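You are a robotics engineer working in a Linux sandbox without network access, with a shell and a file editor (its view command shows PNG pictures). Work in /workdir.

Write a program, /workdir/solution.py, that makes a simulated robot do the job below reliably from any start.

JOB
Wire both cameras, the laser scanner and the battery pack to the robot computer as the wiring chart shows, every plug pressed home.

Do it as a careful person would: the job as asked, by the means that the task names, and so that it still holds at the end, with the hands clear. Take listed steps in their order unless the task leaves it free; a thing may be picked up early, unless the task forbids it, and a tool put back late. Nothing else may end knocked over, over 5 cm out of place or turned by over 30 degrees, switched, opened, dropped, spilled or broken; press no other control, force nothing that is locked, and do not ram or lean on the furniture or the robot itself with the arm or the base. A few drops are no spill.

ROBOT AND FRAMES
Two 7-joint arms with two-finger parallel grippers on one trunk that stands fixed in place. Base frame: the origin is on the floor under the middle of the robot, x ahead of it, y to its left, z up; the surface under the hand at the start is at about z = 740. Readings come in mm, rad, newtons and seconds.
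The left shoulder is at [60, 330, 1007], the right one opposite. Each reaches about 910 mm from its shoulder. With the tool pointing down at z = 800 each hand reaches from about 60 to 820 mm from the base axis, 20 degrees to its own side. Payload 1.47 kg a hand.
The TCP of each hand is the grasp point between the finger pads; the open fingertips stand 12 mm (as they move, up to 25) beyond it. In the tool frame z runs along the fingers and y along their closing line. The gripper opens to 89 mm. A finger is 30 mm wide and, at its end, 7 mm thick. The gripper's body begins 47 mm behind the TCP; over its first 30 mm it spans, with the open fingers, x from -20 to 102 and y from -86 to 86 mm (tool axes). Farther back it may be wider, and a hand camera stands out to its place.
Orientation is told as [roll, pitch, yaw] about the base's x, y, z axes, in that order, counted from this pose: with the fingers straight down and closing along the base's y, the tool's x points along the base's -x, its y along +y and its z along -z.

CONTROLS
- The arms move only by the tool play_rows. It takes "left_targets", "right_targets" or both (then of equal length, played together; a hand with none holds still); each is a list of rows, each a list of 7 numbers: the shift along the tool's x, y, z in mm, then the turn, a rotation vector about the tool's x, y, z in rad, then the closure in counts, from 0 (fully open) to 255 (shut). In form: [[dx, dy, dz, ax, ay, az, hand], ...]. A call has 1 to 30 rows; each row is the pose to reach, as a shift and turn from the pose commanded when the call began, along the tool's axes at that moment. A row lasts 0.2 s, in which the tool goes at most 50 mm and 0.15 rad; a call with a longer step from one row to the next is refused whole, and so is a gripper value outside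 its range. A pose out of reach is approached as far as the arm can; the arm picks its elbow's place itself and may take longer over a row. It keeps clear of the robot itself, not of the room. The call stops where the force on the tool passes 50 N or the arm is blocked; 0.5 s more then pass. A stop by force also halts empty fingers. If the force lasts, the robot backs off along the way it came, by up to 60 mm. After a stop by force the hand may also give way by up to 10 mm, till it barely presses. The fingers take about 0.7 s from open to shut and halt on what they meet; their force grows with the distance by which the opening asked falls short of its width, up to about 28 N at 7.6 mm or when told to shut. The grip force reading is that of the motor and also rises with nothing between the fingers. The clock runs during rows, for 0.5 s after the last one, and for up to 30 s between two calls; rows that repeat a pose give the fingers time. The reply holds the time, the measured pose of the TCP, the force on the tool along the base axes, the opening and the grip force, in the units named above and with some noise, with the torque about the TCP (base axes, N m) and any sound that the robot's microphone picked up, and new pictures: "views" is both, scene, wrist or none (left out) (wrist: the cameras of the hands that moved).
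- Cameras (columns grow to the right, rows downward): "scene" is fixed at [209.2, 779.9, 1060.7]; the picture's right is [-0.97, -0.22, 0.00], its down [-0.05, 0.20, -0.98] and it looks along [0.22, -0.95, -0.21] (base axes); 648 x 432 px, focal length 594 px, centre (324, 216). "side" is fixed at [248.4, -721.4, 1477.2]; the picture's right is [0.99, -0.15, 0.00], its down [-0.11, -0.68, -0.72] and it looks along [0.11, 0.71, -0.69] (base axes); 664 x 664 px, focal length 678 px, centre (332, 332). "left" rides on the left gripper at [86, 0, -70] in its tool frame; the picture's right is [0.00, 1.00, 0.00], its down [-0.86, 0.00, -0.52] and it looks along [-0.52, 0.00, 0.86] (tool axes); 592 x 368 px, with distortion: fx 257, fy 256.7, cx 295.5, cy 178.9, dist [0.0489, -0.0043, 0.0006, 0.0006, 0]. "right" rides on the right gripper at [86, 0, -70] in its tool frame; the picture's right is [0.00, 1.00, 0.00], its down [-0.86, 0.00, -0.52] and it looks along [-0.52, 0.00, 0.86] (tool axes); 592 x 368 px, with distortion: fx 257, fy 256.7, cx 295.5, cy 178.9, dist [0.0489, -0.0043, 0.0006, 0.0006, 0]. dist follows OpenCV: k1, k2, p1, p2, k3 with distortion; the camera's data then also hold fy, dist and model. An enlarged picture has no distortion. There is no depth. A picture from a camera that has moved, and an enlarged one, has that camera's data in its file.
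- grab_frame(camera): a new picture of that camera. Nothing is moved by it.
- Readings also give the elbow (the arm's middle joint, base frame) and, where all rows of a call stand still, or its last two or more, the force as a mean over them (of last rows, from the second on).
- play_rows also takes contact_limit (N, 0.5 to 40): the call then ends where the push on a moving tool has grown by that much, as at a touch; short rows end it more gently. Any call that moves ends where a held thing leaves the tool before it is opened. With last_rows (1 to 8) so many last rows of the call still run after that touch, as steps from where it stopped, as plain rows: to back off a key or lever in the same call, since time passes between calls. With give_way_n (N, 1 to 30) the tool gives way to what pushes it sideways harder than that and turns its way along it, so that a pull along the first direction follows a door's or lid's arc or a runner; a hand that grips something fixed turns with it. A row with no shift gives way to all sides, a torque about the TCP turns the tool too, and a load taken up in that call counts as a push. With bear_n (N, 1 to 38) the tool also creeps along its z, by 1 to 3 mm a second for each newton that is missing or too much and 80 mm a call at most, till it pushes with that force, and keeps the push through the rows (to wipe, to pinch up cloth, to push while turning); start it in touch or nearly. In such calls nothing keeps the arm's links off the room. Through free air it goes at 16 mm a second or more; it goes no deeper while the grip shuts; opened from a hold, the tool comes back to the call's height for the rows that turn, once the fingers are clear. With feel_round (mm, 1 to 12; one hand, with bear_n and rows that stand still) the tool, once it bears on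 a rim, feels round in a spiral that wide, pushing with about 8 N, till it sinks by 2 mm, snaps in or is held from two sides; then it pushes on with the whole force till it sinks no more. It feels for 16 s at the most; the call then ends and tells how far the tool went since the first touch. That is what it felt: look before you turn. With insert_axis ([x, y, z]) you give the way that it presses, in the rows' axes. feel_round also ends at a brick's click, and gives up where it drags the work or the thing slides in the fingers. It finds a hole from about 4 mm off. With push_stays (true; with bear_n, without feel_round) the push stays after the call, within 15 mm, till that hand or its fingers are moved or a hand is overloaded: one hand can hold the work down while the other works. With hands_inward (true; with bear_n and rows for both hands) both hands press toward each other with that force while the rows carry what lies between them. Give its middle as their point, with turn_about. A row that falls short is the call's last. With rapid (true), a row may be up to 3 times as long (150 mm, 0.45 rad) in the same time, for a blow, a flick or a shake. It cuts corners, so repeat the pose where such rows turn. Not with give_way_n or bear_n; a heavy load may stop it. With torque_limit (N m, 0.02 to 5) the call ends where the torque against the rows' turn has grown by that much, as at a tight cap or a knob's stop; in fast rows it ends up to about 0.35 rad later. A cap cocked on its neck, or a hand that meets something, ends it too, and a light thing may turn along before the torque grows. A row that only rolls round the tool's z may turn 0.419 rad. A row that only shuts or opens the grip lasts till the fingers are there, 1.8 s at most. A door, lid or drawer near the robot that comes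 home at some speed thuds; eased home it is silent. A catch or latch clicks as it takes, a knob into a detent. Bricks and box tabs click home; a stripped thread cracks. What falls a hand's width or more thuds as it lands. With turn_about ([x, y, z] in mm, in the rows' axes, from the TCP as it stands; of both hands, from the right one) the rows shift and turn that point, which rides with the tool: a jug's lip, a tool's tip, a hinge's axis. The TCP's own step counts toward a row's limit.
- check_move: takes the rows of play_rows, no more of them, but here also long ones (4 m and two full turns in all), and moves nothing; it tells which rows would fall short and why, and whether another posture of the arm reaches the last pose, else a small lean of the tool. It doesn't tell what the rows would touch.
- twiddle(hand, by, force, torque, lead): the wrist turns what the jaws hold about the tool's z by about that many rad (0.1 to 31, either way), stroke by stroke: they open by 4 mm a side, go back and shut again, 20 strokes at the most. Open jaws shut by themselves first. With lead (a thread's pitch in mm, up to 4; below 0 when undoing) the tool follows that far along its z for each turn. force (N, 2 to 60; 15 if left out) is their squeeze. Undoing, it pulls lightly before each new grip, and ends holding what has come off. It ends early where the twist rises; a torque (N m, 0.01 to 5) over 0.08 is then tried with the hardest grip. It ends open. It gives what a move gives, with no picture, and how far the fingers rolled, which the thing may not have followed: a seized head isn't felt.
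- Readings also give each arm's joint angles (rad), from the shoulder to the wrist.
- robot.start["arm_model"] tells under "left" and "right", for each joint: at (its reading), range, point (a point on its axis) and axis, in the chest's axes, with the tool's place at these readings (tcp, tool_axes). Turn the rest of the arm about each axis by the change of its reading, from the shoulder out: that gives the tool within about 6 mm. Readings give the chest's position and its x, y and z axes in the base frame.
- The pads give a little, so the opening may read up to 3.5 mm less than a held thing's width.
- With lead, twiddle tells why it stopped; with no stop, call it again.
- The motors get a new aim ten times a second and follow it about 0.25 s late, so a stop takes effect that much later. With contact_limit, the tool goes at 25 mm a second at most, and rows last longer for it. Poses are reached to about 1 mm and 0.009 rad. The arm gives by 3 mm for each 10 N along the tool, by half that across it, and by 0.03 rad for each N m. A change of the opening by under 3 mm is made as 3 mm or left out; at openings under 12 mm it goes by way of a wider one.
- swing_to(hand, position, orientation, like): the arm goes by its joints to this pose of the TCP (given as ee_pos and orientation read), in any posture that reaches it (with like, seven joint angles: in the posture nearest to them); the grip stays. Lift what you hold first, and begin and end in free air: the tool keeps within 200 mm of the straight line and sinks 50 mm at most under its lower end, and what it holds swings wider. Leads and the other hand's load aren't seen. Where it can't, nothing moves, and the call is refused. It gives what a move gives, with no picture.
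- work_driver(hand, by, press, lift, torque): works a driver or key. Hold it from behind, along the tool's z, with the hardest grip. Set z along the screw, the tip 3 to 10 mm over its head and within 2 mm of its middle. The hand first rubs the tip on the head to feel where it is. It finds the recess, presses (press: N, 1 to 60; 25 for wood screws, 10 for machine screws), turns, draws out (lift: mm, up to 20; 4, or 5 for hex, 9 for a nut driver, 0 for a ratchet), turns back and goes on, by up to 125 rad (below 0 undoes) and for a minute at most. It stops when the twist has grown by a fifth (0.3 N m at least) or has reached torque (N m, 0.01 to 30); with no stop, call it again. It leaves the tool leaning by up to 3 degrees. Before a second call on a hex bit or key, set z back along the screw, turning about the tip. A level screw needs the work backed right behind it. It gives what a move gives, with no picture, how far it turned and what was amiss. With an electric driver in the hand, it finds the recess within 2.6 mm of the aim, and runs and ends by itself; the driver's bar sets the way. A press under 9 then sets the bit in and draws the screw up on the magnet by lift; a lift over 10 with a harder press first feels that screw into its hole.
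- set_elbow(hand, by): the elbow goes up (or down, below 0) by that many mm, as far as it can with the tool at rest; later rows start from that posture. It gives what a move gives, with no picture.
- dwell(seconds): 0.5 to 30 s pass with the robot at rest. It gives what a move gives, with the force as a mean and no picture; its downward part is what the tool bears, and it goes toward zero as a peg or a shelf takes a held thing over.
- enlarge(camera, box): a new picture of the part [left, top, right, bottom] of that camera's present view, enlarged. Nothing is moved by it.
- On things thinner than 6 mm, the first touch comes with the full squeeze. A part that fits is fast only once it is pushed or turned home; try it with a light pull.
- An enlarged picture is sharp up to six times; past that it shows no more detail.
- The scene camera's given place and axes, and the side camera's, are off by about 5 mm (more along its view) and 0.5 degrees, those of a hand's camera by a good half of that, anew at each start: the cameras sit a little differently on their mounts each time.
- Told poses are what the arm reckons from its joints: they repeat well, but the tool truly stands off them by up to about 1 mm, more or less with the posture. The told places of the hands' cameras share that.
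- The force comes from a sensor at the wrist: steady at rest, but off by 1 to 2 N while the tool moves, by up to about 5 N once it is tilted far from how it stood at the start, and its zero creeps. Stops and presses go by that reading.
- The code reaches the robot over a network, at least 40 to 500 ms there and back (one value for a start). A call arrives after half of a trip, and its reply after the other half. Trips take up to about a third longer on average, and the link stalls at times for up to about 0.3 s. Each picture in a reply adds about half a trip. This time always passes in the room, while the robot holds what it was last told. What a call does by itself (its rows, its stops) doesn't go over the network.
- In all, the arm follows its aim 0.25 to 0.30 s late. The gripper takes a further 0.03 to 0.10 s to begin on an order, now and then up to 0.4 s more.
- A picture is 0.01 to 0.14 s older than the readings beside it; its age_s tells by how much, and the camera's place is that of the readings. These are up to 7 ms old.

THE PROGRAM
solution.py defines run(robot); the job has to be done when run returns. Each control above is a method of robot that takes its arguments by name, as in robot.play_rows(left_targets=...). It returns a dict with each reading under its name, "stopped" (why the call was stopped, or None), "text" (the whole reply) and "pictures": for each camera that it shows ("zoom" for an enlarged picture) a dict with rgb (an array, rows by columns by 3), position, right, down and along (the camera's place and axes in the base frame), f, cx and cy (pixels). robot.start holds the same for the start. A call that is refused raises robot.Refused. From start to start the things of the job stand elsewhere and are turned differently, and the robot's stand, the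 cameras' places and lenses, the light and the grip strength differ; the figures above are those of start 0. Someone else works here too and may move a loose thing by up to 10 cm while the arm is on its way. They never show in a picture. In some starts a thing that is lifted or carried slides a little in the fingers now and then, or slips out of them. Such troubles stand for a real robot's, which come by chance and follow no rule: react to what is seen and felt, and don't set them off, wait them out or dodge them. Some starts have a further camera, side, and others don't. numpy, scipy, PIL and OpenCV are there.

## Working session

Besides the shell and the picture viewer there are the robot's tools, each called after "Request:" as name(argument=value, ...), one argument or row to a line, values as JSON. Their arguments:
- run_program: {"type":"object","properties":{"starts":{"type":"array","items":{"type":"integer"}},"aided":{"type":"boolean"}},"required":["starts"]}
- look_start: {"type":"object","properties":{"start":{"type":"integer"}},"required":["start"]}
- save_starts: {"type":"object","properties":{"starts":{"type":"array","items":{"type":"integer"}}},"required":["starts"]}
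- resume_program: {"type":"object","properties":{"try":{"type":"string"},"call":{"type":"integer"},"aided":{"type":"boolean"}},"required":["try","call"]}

Start 0 reads:
clock: 0.0
left_ee_pos: [372.5, 120.9, 1106.9]
left_orientation: [0.0, 0.0, 0.0]
left_contact_force: [0.0, 0.0, 0.0]
left_moment: [0.0, 0.0, 0.0]
left_finger_gap: 88.8
left_grasp_force: 0.0
left_joint angles: [1.056, -0.365, -0.368, 1.976, -0.129, 1.51, -2.424]
left_elbow: [47.1, 391.3, 1298.0]
right_ee_pos: [363.6, -145.2, 1104.1]
right_orientation: [0.0, 0.0, 0.002]
right_contact_force: [0.0, 0.0, 0.0]
right_moment: [0.0, 0.0, 0.0]
right_finger_gap: 88.8
right_grasp_force: 0.1
right_joint angles: [1.004, -0.44, -0.347, 2.044, -0.147, 1.515, -2.447]
right_elbow: [32.1, -406.9, 1293.0]
chest position: [-0.1, 0.0, 1006.9]
chest axes: [[1.0, 0.0004, 0.0], [-0.0004, 1.0, 0.0], [0.0, 0.0, 1.0]]
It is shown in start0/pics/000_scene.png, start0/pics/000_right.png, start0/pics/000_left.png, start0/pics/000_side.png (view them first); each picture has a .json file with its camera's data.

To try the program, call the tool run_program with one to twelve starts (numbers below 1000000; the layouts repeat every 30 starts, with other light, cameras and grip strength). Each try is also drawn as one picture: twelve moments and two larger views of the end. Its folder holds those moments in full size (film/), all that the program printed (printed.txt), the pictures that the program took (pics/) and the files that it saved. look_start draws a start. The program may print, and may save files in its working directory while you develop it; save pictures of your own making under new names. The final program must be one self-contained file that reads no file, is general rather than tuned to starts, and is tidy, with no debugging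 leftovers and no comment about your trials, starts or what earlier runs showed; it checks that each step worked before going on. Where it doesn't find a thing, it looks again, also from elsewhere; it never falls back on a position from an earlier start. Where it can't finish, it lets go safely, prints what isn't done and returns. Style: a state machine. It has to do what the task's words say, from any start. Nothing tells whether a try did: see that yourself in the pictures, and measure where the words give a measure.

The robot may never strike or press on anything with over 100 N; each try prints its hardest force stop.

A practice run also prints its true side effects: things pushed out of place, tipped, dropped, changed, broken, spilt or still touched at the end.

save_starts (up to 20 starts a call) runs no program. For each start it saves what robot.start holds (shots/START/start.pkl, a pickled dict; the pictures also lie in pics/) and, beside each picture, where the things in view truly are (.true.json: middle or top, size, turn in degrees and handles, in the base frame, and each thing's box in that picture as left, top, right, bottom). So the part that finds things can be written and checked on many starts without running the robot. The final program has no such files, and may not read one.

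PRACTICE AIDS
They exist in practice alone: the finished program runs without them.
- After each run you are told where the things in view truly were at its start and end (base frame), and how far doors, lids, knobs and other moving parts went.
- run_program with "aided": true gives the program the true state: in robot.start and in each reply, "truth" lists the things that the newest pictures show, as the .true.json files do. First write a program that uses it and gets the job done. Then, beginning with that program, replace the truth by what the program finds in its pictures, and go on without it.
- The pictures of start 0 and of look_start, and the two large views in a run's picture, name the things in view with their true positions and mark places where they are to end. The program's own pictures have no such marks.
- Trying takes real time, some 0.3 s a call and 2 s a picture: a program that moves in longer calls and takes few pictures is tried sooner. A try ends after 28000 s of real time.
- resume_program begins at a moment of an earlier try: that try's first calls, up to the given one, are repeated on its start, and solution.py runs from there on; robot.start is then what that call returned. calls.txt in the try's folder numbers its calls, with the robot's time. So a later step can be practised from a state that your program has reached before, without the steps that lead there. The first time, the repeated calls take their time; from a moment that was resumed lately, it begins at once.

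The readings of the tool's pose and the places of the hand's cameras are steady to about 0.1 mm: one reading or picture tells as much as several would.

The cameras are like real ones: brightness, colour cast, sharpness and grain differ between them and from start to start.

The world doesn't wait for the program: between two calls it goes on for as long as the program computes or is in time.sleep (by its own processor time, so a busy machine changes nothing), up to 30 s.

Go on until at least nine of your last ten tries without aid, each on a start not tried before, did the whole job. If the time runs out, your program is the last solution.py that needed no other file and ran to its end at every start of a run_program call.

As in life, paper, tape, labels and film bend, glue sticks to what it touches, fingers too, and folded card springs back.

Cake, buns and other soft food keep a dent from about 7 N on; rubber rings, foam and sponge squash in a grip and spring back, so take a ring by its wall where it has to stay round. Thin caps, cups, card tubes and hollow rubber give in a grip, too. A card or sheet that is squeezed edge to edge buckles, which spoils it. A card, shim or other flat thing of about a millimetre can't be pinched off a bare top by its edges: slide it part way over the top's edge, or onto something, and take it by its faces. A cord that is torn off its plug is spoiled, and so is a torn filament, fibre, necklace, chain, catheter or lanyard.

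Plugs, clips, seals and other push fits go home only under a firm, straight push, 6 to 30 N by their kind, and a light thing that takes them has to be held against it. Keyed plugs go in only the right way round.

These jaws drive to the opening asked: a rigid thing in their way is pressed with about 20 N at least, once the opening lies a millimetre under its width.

```bash
cd /workdir; ls -laR . | head -50; for f in start0/pics/*.json; do echo $f; cat $f; echo; done; nproc; free -g; python3 -c "import cv2, scipy, numpy, sys; print(cv2.__version__, scipy.__version__, numpy.__version__, sys.version)"
```

```text
.:
total 16
drwxr-xr-x  4 agent agent 4096 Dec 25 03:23 .
drwxr-xr-x 22 root  root  4096 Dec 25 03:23 ..
drwxr-xr-x  2 agent agent 4096 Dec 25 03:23 pics
drwxr-xr-x  3 agent agent 4096 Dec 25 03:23 start0

./pics:
total 8
drwxr-xr-x 2 agent agent 4096 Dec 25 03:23 .
drwxr-xr-x 4 agent agent 4096 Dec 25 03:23 ..

./start0:
total 12
drwxr-xr-x 3 agent agent 4096 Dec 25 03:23 .
drwxr-xr-x 4 agent agent 4096 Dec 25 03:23 ..
drwxr-xr-x 2 agent agent 4096 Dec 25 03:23 pics

./start0/pics:
total 1676
drwxr-xr-x 2 agent agent   4096 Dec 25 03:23 .
drwxr-xr-x 3 agent agent   4096 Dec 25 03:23 ..
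-rw-r--r-- 1 agent agent    269 Jan  1  1970 000_left.json
-rw-r--r-- 1 agent agent 323270 Jan  1  1970 000_left.png
-rw-r--r-- 1 agent agent    268 Jan  1  1970 000_right.json
-rw-r--r-- 1 agent agent 289680 Jan  1  1970 000_right.png
-rw-r--r-- 1 agent agent    196 Jan  1  1970 000_scene.json
-rw-r--r-- 1 agent agent 384041 Jan  1  1970 000_scene.png
-rw-r--r-- 1 agent agent    195 Jan  1  1970 000_side.json
-rw-r--r-- 1 agent agent 688555 Jan  1  1970 000_side.png
start0/pics/000_left.json
{"position": [287.1, 119.9, 1176.2], "right": [-0.0007, 1.0, -0.0004], "down": [0.8565, 0.0008, 0.5162], "along": [0.5162, -0.0, -0.8565], "f": 257.0, "cx": 295.5, "cy": 178.9, "fy": 256.7, "dist": [0.0489, -0.0043, 0.0006, 0.0006, 0], "model": "radial", "age_s": 0.03}
start0/pics/000_right.json
{"position": [277.1, -146.8, 1173.5], "right": [-0.001, 1.0, -0.0004], "down": [0.856, 0.0011, 0.517], "along": [0.517, 0.0002, -0.856], "f": 257.0, "cx": 295.5, "cy": 178.9, "fy": 256.7, "dist": [0.0489, -0.0043, 0.0006, 0.0006, 0], "model": "radial", "age_s": 0.051}
start0/pics/000_scene.json
{"position": [209.2, 779.9, 1060.7], "right": [-0.9748, -0.223, 0.0], "down": [-0.0459, 0.2006, -0.9786], "along": [0.2183, -0.9539, -0.2058], "f": 593.5, "cx": 324.0, "cy": 216.0, "age_s": 0.043}
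start0/pics/000_side.json
{"position": [248.4, -721.4, 1477.2], "right": [0.9883, -0.1524, 0.0], "down": [-0.1053, -0.6829, -0.7228], "along": [0.1102, 0.7144, -0.691], "f": 678.0, "cx": 332.0, "cy": 332.0, "age_s": 0.03}
2
               total        used        free      shared  buff/cache   available
Mem:               3           0           3           0           0           3
Swap:              0           0           0
4.12.0 1.16.1 2.3.5 3.13.15 (main, Aug  5 2026, 12:25:43) [GCC 15.3.0]
```

View /workdir/start0/pics/000_scene.png

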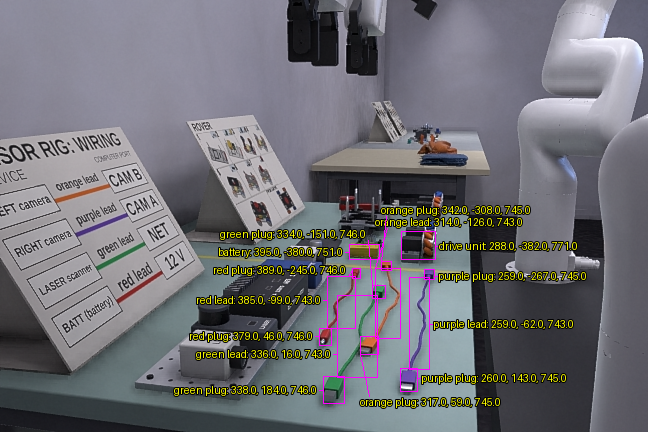

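View /workdir/start0/pics/000_right.png

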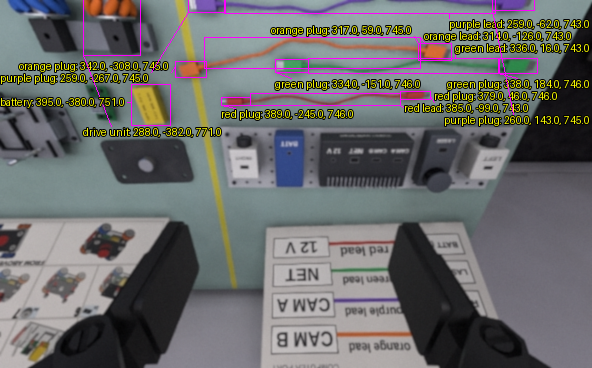

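View /workdir/start0/pics/000_left.png

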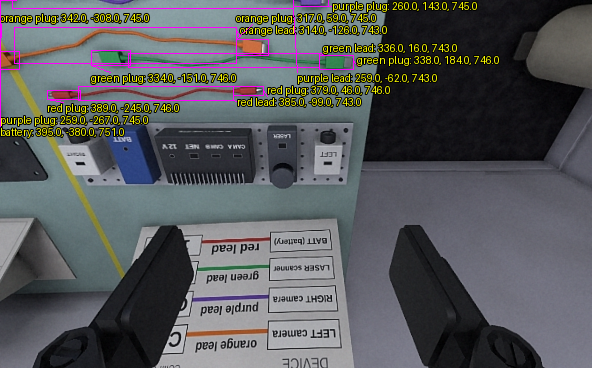

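View /workdir/start0/pics/000_side.png

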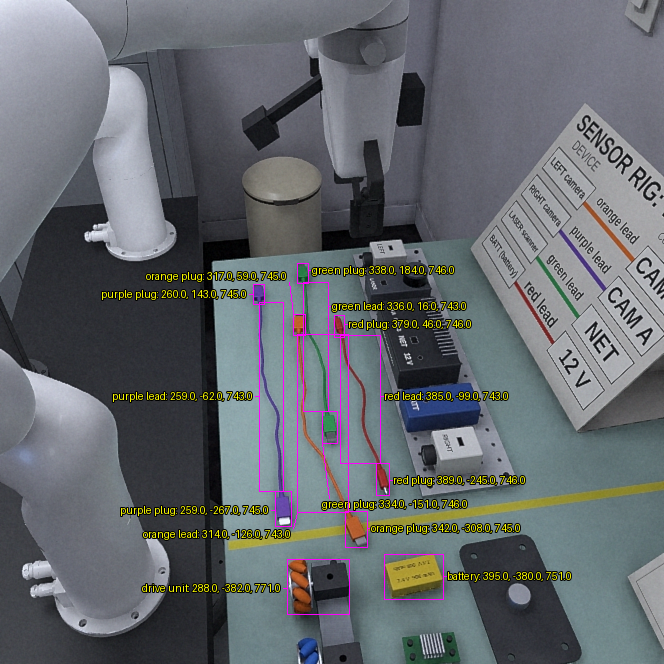

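Request:
save_starts(
  starts=[0,1,2,3,4,5,6,7,8,9,10,11,12,13,14,15,16,17,18,19],
)

```text
shots/0: start.pkl, pics/000_scene.true.json, pics/000_right.true.json, pics/000_left.true.json, pics/000_side.true.json
shots/1: start.pkl, pics/000_scene.true.json, pics/000_right.true.json, pics/000_left.true.json, pics/000_side.true.json
shots/2: start.pkl, pics/000_scene.true.json, pics/000_right.true.json, pics/000_left.true.json, pics/000_side.true.json
shots/3: start.pkl, pics/000_scene.true.json, pics/000_right.true.json, pics/000_left.true.json, pics/000_side.true.json
shots/4: start.pkl, pics/000_scene.true.json, pics/000_right.true.json, pics/000_left.true.json, pics/000_side.true.json
shots/5: start.pkl, pics/000_scene.true.json, pics/000_right.true.json, pics/000_left.true.json, pics/000_side.true.json
shots/6: start.pkl, pics/000_scene.true.json, pics/000_right.true.json, pics/000_left.true.json, pics/000_side.true.json
shots/7: start.pkl, pics/000_scene.true.json, pics/000_right.true.json, pics/000_left.true.json, pics/000_side.true.json
shots/8: start.pkl, pics/000_scene.true.json, pics/000_right.true.json, pics/000_left.true.json, pics/000_side.true.json
shots/9: start.pkl, pics/000_scene.true.json, pics/000_right.true.json, pics/000_left.true.json, pics/000_side.true.json
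shots/10: start.pkl, pics/000_scene.true.json, pics/000_right.true.json, pics/000_left.true.json, pics/000_side.true.json
shots/11: start.pkl, pics/000_scene.true.json, pics/000_right.true.json, pics/000_left.true.json, pics/000_side.true.json
shots/12: start.pkl, pics/000_scene.true.json, pics/000_right.true.json, pics/000_left.true.json, pics/000_side.true.json
shots/13: start.pkl, pics/000_scene.true.json, pics/000_right.true.json, pics/000_left.true.json, pics/000_side.true.json
shots/14: start.pkl, pics/000_scene.true.json, pics/000_right.true.json, pics/000_left.true.json, pics/000_side.true.json
shots/15: start.pkl, pics/000_scene.true.json, pics/000_right.true.json, pics/000_left.true.json, pics/000_side.true.json
shots/16: start.pkl, pics/000_scene.true.json, pics/000_right.true.json, pics/000_left.true.json, pics/000_side.true.json
shots/17: start.pkl, pics/000_scene.true.json, pics/000_right.true.json, pics/000_left.true.json, pics/000_side.true.json
shots/18: start.pkl, pics/000_scene.true.json, pics/000_right.true.json, pics/000_left.true.json, pics/000_side.true.json
shots/19: start.pkl, pics/000_scene.true.json, pics/000_right.true.json, pics/000_left.true.json, pics/000_side.true.json
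```

```bash
cd /workdir; ls -la shots/0 shots/0/pics; cat shots/0/pics/000_right.true.json; python3 -c "
import pickle
d=pickle.load(open('shots/0/start.pkl','rb'))
for k,v in d.items():
    if k=='pictures':
        for c,p in v.items(): print(c,{a:(b if a!='rgb' else b.shape) for a,b in p.items()})
    else: print(k,':',v)
"
```

```text
shots/0:
total 3408
drwxr-xr-x  3 agent agent    4096 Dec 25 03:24 .
drwxr-xr-x 22 agent agent    4096 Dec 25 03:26 ..
drwxr-xr-x  2 agent agent    4096 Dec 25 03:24 pics
-rw-r--r--  1 agent agent 3474880 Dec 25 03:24 start.pkl

shots/0/pics:
total 1680
drwxr-xr-x 2 agent agent   4096 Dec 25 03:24 .
drwxr-xr-x 3 agent agent   4096 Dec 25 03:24 ..
-rw-r--r-- 1 agent agent    269 Jan  1  1970 000_left.json
-rw-r--r-- 1 agent agent 320539 Jan  1  1970 000_left.png
-rw-r--r-- 1 agent agent   2483 Jan  1  1970 000_left.true.json
-rw-r--r-- 1 agent agent    268 Jan  1  1970 000_right.json
-rw-r--r-- 1 agent agent 277059 Jan  1  1970 000_right.png
-rw-r--r-- 1 agent agent   2520 Jan  1  1970 000_right.true.json
-rw-r--r-- 1 agent agent    196 Jan  1  1970 000_scene.json
-rw-r--r-- 1 agent agent 372271 Jan  1  1970 000_scene.png
-rw-r--r-- 1 agent agent   2546 Jan  1  1970 000_scene.true.json
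-rw-r--r-- 1 agent agent    195 Jan  1  1970 000_side.json
-rw-r--r-- 1 agent agent 702240 Jan  1  1970 000_side.png
-rw-r--r-- 1 agent agent   2546 Jan  1  1970 000_side.true.json
{"time_s": 0.0, "things": [{"name": "green lead", "centre": [336.0, 16.0, 743.0], "corners": [[338.0, 160.0, 746.0], [334.0, -128.0, 746.0], [334.0, -128.0, 746.0], [338.0, 160.0, 746.0]], "top_z": 746.0, "box": [308, 58, 499, 73]}, {"name": "green plug", "centre": [338.0, 184.0, 746.0], "size": [17.0, 12.0, 51.0], "yaw": -1.0, "tilt": 90, "foot_top_z": [740.0, 752.0], "box": [498, 58, 537, 73]}, {"name": "green plug", "centre": [334.0, -151.0, 746.0], "size": [17.0, 12.0, 51.0], "yaw": -1.0, "tilt": 90, "foot_top_z": [740.0, 752.0], "box": [275, 59, 308, 72]}, {"name": "red lead", "centre": [385.0, -99.0, 743.0], "corners": [[380.0, 25.0, 746.0], [388.0, -223.0, 746.0], [388.0, -223.0, 746.0], [380.0, 25.0, 746.0]], "top_z": 746.0, "box": [250, 93, 400, 105]}, {"name": "red plug", "centre": [379.0, 46.0, 746.0], "size": [12.0, 12.0, 48.0], "yaw": 2.0, "tilt": 90, "foot_top_z": [740.0, 752.0], "box": [400, 91, 430, 99]}, {"name": "red plug", "centre": [389.0, -245.0, 746.0], "size": [12.0, 12.0, 48.0], "yaw": 2.0, "tilt": 90, "foot_top_z": [740.0, 752.0], "box": [221, 97, 250, 105]}, {"name": "orange lead", "centre": [314.0, -126.0, 743.0], "corners": [[314.0, 37.0, 745.0], [337.0, -287.0, 745.0], [337.0, -287.0, 745.0], [314.0, 37.0, 745.0]], "top_z": 745.0, "box": [204, 37, 420, 68]}, {"name": "orange plug", "centre": [317.0, 59.0, 745.0], "size": [17.0, 10.0, 47.0], "yaw": -8.0, "tilt": 90, "foot_top_z": [740.0, 750.0], "box": [418, 43, 451, 60]}, {"name": "orange plug", "centre": [342.0, -308.0, 745.0], "size": [17.0, 10.0, 47.0], "yaw": 12.0, "tilt": 90, "foot_top_z": [740.0, 750.0], "box":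 [175, 61, 206, 77]}, {"name": "purple lead", "centre": [259.0, -62.0, 743.0], "corners": [[260.0, 122.0, 745.0], [259.0, -246.0, 745.0], [259.0, -246.0, 745.0], [260.0, 122.0, 745.0]], "top_z": 745.0, "box": [224, -8, 495, 13]}, {"name": "purple plug", "centre": [260.0, 143.0, 745.0], "size": [17.0, 10.0, 47.0], "yaw": 0.0, "tilt": 90, "foot_top_z": [740.0, 750.0], "box": [492, -7, 534, 10]}, {"name": "purple plug", "centre": [259.0, -267.0, 745.0], "size": [17.0, 10.0, 47.0], "yaw": 0.0, "tilt": 90, "foot_top_z": [740.0, 750.0], "box": [188, -5, 225, 12]}, {"name": "drive unit", "centre": [288.0, -382.0, 771.0], "size": [56.0, 63.0, 55.0], "yaw": -90.0, "tilt": 0, "foot_top_z": [744.0, 798.0], "box": [83, -5, 140, 55]}, {"name": "battery", "centre": [395.0, -380.0, 751.0], "size": [32.0, 58.0, 22.0], "yaw": -86.0, "tilt": 0, "foot_top_z": [740.0, 762.0], "box": [131, 84, 170, 125]}]}stopped : None
text : clock: 0.0
left_ee_pos: [372.5, 120.9, 1106.9]
left_orientation: [0.0, 0.0, 0.0]
left_contact_force: [0.0, 0.0, 0.0]
left_moment: [0.0, 0.0, 0.0]
left_finger_gap: 88.8
left_grasp_force: 0.0
left_joint angles: [1.056, -0.365, -0.368, 1.976, -0.129, 1.51, -2.424]
left_elbow: [47.1, 391.3, 1298.0]
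right_ee_pos: [363.6, -145.2, 1104.1]
right_orientation: [0.0, 0.0, 0.002]
right_contact_force: [0.0, 0.0, 0.0]
right_moment: [0.0, 0.0, 0.0]
right_finger_gap: 88.8
right_grasp_force: 0.1
right_joint angles: [1.004, -0.44, -0.347, 2.044, -0.147, 1.515, -2.447]
right_elbow: [32.1, -406.9, 1293.0]
chest position: [-0.1, 0.0, 1006.9]
chest axes: [[1.0, 0.0004, 0.0], [-0.0004, 1.0, 0.0], [0.0, 0.0, 1.0]]
clock : 0.0
left_ee_pos : [372.5, 120.9, 1106.9]
left_orientation : [0.0, 0.0, 0.0]
left_contact_force : [0.0, 0.0, 0.0]
left_moment : [0.0, 0.0, 0.0]
left_finger_gap : 88.8
left_grasp_force : 0.0
left_joint angles : [1.056, -0.365, -0.368, 1.976, -0.129, 1.51, -2.424]
left_elbow : [47.1, 391.3, 1298.0]
right_ee_pos : [363.6, -145.2, 1104.1]
right_orientation : [0.0, 0.0, 0.002]
right_contact_force : [0.0, 0.0, 0.0]
right_moment : [0.0, 0.0, 0.0]
right_finger_gap : 88.8
right_grasp_force : 0.1
right_joint angles : [1.004, -0.44, -0.347, 2.044, -0.147, 1.515, -2.447]
right_elbow : [32.1, -406.9, 1293.0]
chest position : [-0.1, 0.0, 1006.9]
chest axes : [[1.0, 0.0004, 0.0], [-0.0004, 1.0, 0.0], [0.0, 0.0, 1.0]]
scene {'position': array([ 209.2,  779.9, 1060.7]), 'right': array([-0.9748, -0.223 ,  0.    ]), 'down': array([-0.0459,  0.2006, -0.9786]), 'along': array([ 0.2183, -0.9539, -0.2058]), 'f': 593.5, 'cx': 324.0, 'cy': 216.0, 'age_s': 0.043, 'rgb': (432, 648, 3)}
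right {'position': array([ 277.1, -146.8, 1173.5]), 'right': array([-1.e-03,  1.e+00, -4.e-04]), 'down': array([0.856 , 0.0011, 0.517 ]), 'along': array([ 5.17e-01,  2.00e-04, -8.56e-01]), 'f': 257.0, 'cx': 295.5, 'cy': 178.9, 'fy': 256.7, 'dist': array([ 0.0489, -0.0043,  0.0006,  0.0006,  0.    ]), 'model': 'radial', 'age_s': 0.051, 'rgb': (368, 592, 3)}
left {'position': array([ 287.1,  119.9, 1176.2]), 'right': array([-7.e-04,  1.e+00, -4.e-04]), 'down': array([8.565e-01, 8.000e-04, 5.162e-01]), 'along': array([ 0.5162, -0.    , -0.8565]), 'f': 257.0, 'cx': 295.5, 'cy': 178.9, 'fy': 256.7, 'dist': array([ 0.0489, -0.0043,  0.0006,  0.0006,  0.    ]), 'model': 'radial', 'age_s': 0.03, 'rgb': (368, 592, 3)}
side {'position': array([ 248.4, -721.4, 1477.2]), 'right': array([ 0.9883, -0.1524,  0.    ]), 'down': array([-0.1053, -0.6829, -0.7228]), 'along': array([ 0.1102,  0.7144, -0.691 ]), 'f': 678.0, 'cx': 332.0, 'cy': 332.0, 'age_s': 0.03, 'rgb': (664, 664, 3)}
arm_model : {'left': {'at': [1.05523, -0.36547, -0.36896, 1.97571, -0.1295, 1.50954, -2.42461], 'range': [[-3.05433, 3.05433], [-2.02458, 2.05949], [-3.05433, 3.05433], [-0.05236, 3.15905], [-3.05433, 3.05433], [-1.65806, 3.10669], [-3.05433, 3.05433]], 'point': [[60.0, 330.0, 0.0], [60.0, 330.0, 0.0], [8.4, 421.1, 273.7], [47.4, 390.6, 291.2], [315.3, 170.5, 346.8], [315.3, 170.5, 346.8], [372.6, 120.6, 249.7]], 'axis': [[0.0, 0.0, -1.0], [0.87, 0.4931, 0.0], [0.1762, -0.3109, -0.934], [0.6454, 0.7529, -0.1289], [-0.7526, 0.6556, 0.0616], [0.6569, 0.754, 0.0], [0.0002, -0.0002, 1.0]], 'slides': [False, False, False, False, False, False, False], 'tcp': [372.5, 120.6, 99.9], 'tool_axes': [[-1.0, -0.0003, 0.0002], [-0.0003, 1.0, 0.0002], [-0.0002, 0.0002, -1.0]]}, 'right': {'at': [1.00391, -0.44052, -0.34767, 2.04413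, -0.14643, 1.5146, -2.4473], 'range': [[-3.05433, 3.05433], [-2.02458, 2.05949], [-3.05433, 3.05433], [-0.05236, 3.15905], [-3.05433, 3.05433], [-1.65806, 3.10669], [-3.05433, 3.05433]], 'point': [[60.0, -330.0, 0.0], [60.0, -330.0, 0.0], [-7.1, -435.4, 265.0], [32.0, -407.4, 286.1], [305.0, -194.2, 343.6], [305.0, -194.2, 343.6], [363.5, -145.5, 246.7]], 'axis': [[0.0, 0.0, 1.0], [-0.8436, 0.537, 0.0], [-0.229, -0.3598, 0.9045], [-0.6277, 0.7648, 0.1453], [0.7666, 0.6397, -0.0554], [-0.6407, 0.7678, -0.0004], [0.0008, 0.0002, -1.0]], 'slides': [False, False, False, False, False, False, False], 'tcp': [363.6, -145.5, 96.9], 'tool_axes': [[-1.0, -0.0011, -0.0008], [-0.0011, 1.0, 0.0002], [0.0008, 0.0002, -1.0]]}}
```

```bash
cd /workdir; mkdir -p dev/out; cat > dev/mont.py <<'E'
import sys, cv2, numpy as np
def mont(ims, cols, scale=1.0, labels=None):
    ims=[cv2.resize(i,None,fx=scale,fy=scale,interpolation=cv2.INTER_AREA if scale<1 else cv2.INTER_CUBIC) if scale!=1 else i.copy() for i in ims]
    h=max(i.shape[0] for i in ims); w=max(i.shape[1] for i in ims)
    rows=(len(ims)+cols-1)//cols
    out=np.zeros((rows*h,cols*w,3),np.uint8)
    for k,i in enumerate(ims):
        if i.ndim==2: i=cv2.cvtColor(i,cv2.COLOR_GRAY2BGR)
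        if labels: cv2.putText(i,str(labels[k]),(4,16),0,0.55,(0,255,255),2)
        out[k//cols*h:k//cols*h+i.shape[0],k%cols*w:k%cols*w+i.shape[1]]=i
    return out
if __name__=='__main__':
    out,cols,scale=sys.argv[1],int(sys.argv[2]),float(sys.argv[3])
    fs=sys.argv[4:]
    cv2.imwrite(out,mont([cv2.imread(f) for f in fs],cols,scale,['/'.join(f.split('/')[-3:]).replace('/pics','').replace('.png','') for f in fs]))
E
python3 dev/mont.py dev/out/m1.png 3 1 $(for i in 1 2 3 4 5 6 7 8 9; do echo shots/$i/pics/000_left.png; done); python3 dev/mont.py dev/out/m2.png 3 0.9 $(for i in 1 2 3 4 5 6 7 8 9; do echo shots/$i/pics/000_scene.png; done)
```

```text
(no output)
```

View /workdir/dev/out/m1.png

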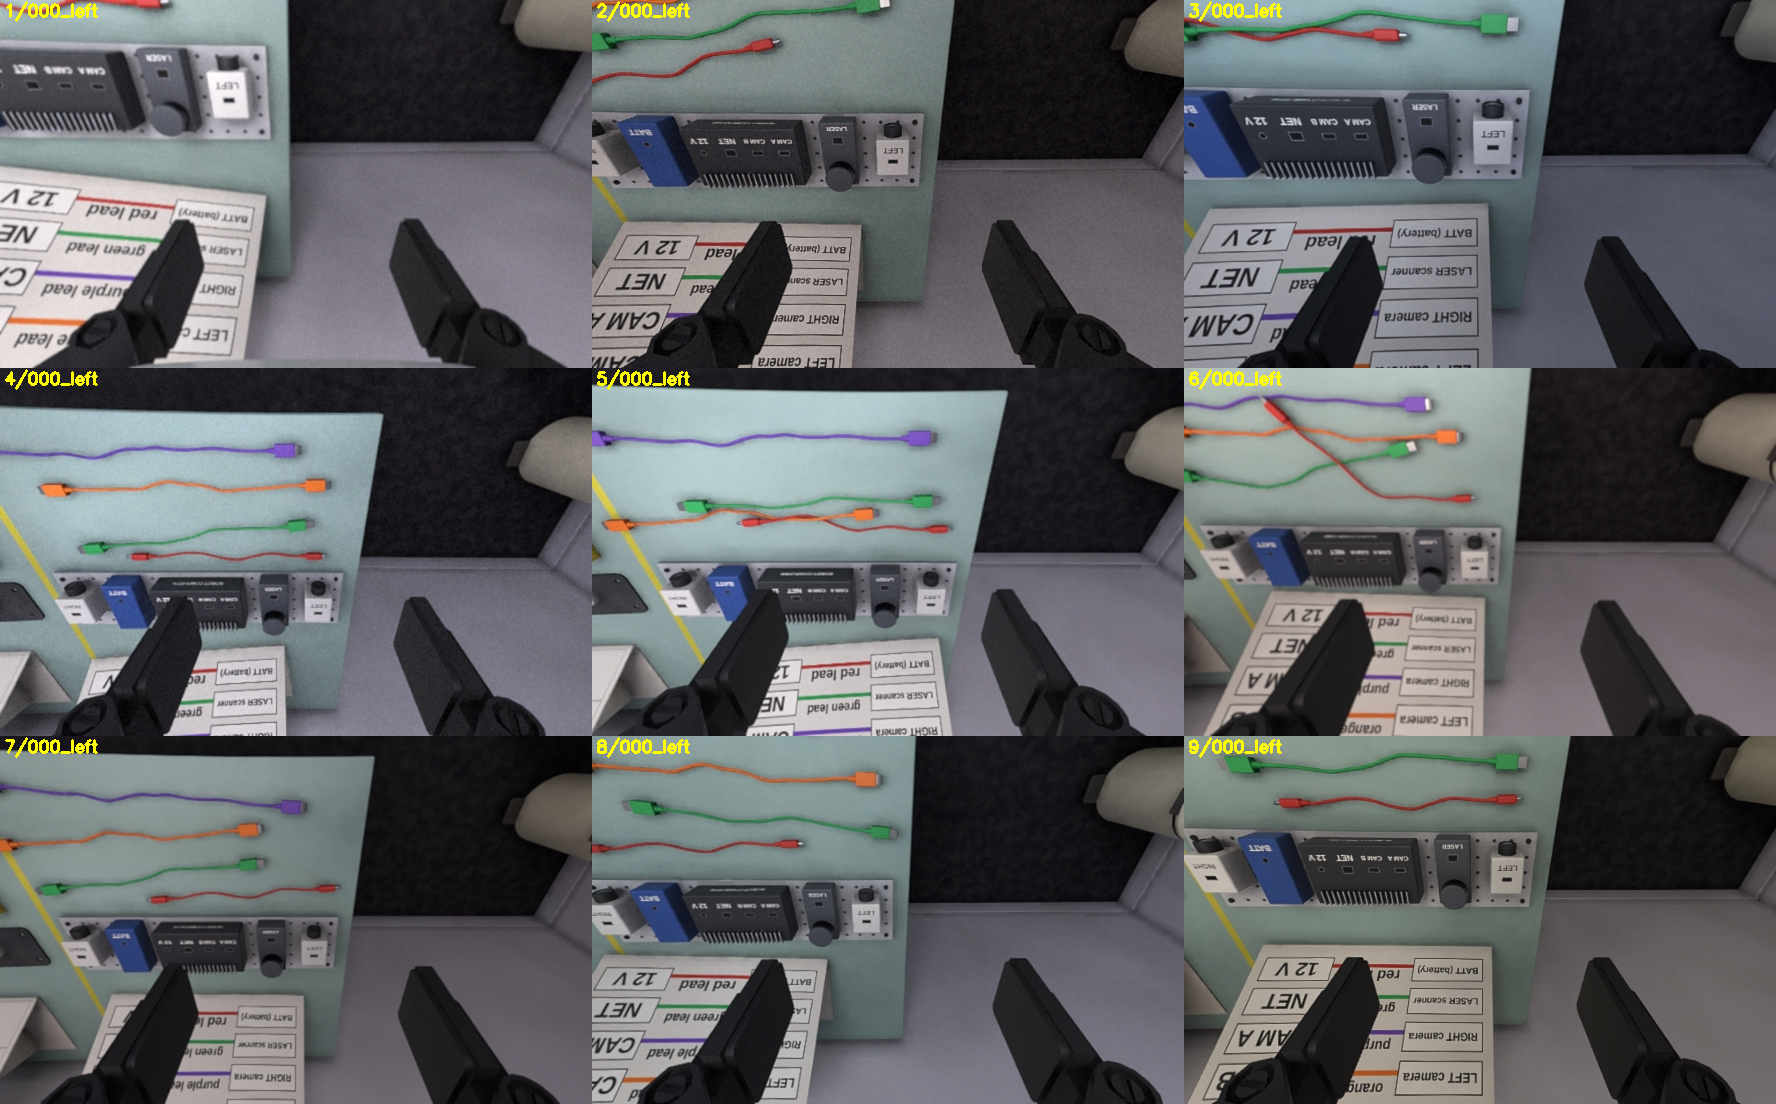

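View /workdir/dev/out/m2.png

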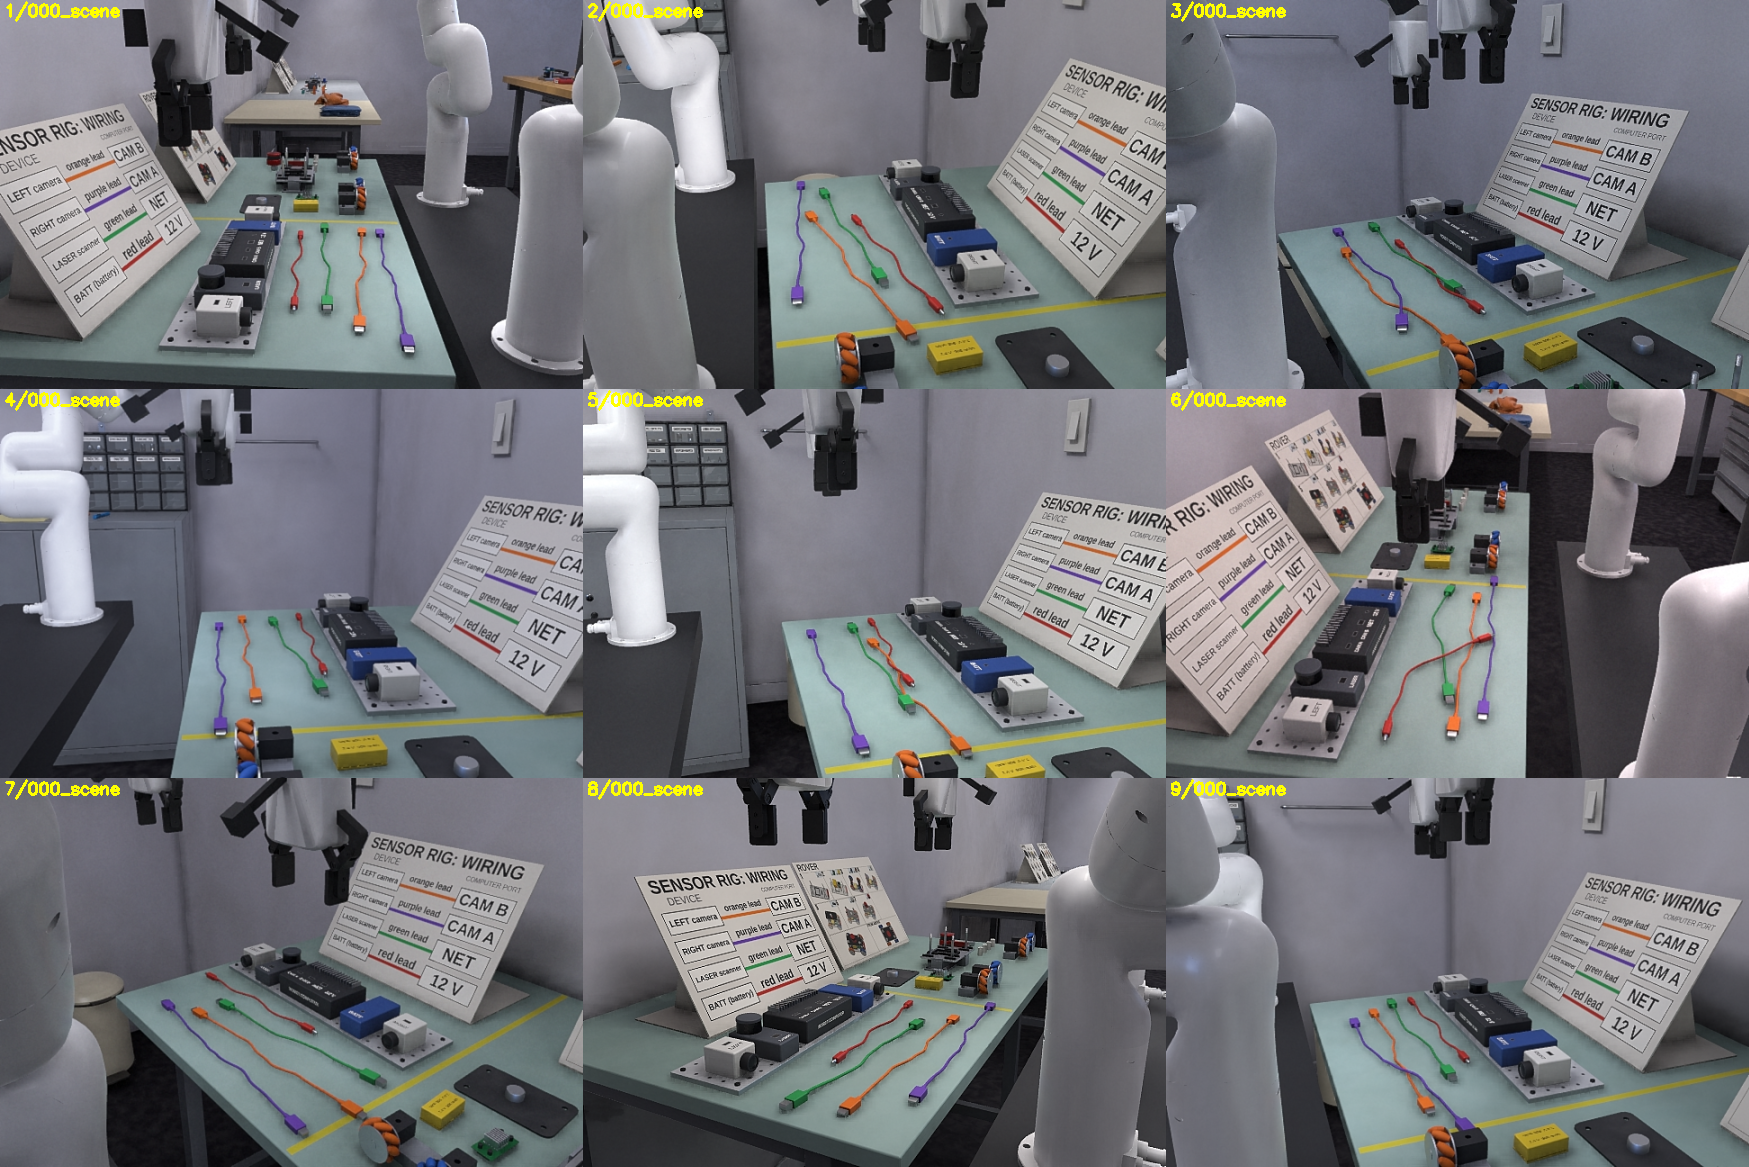

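Request:
save_starts(
  starts=[20,21,22,23,24,25,26,27,28,29],
)

```text
shots/20: start.pkl, pics/000_scene.true.json, pics/000_right.true.json, pics/000_left.true.json, pics/000_side.true.json
shots/21: start.pkl, pics/000_scene.true.json, pics/000_right.true.json, pics/000_left.true.json, pics/000_side.true.json
shots/22: start.pkl, pics/000_scene.true.json, pics/000_right.true.json, pics/000_left.true.json, pics/000_side.true.json
shots/23: start.pkl, pics/000_scene.true.json, pics/000_right.true.json, pics/000_left.true.json, pics/000_side.true.json
shots/24: start.pkl, pics/000_scene.true.json, pics/000_right.true.json, pics/000_left.true.json, pics/000_side.true.json
shots/25: start.pkl, pics/000_scene.true.json, pics/000_right.true.json, pics/000_left.true.json, pics/000_side.true.json
shots/26: start.pkl, pics/000_scene.true.json, pics/000_right.true.json, pics/000_left.true.json, pics/000_side.true.json
shots/27: start.pkl, pics/000_scene.true.json, pics/000_right.true.json, pics/000_left.true.json, pics/000_side.true.json
shots/28: start.pkl, pics/000_scene.true.json, pics/000_right.true.json, pics/000_left.true.json, pics/000_side.true.json
shots/29: start.pkl, pics/000_scene.true.json, pics/000_right.true.json, pics/000_left.true.json, pics/000_side.true.json
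```

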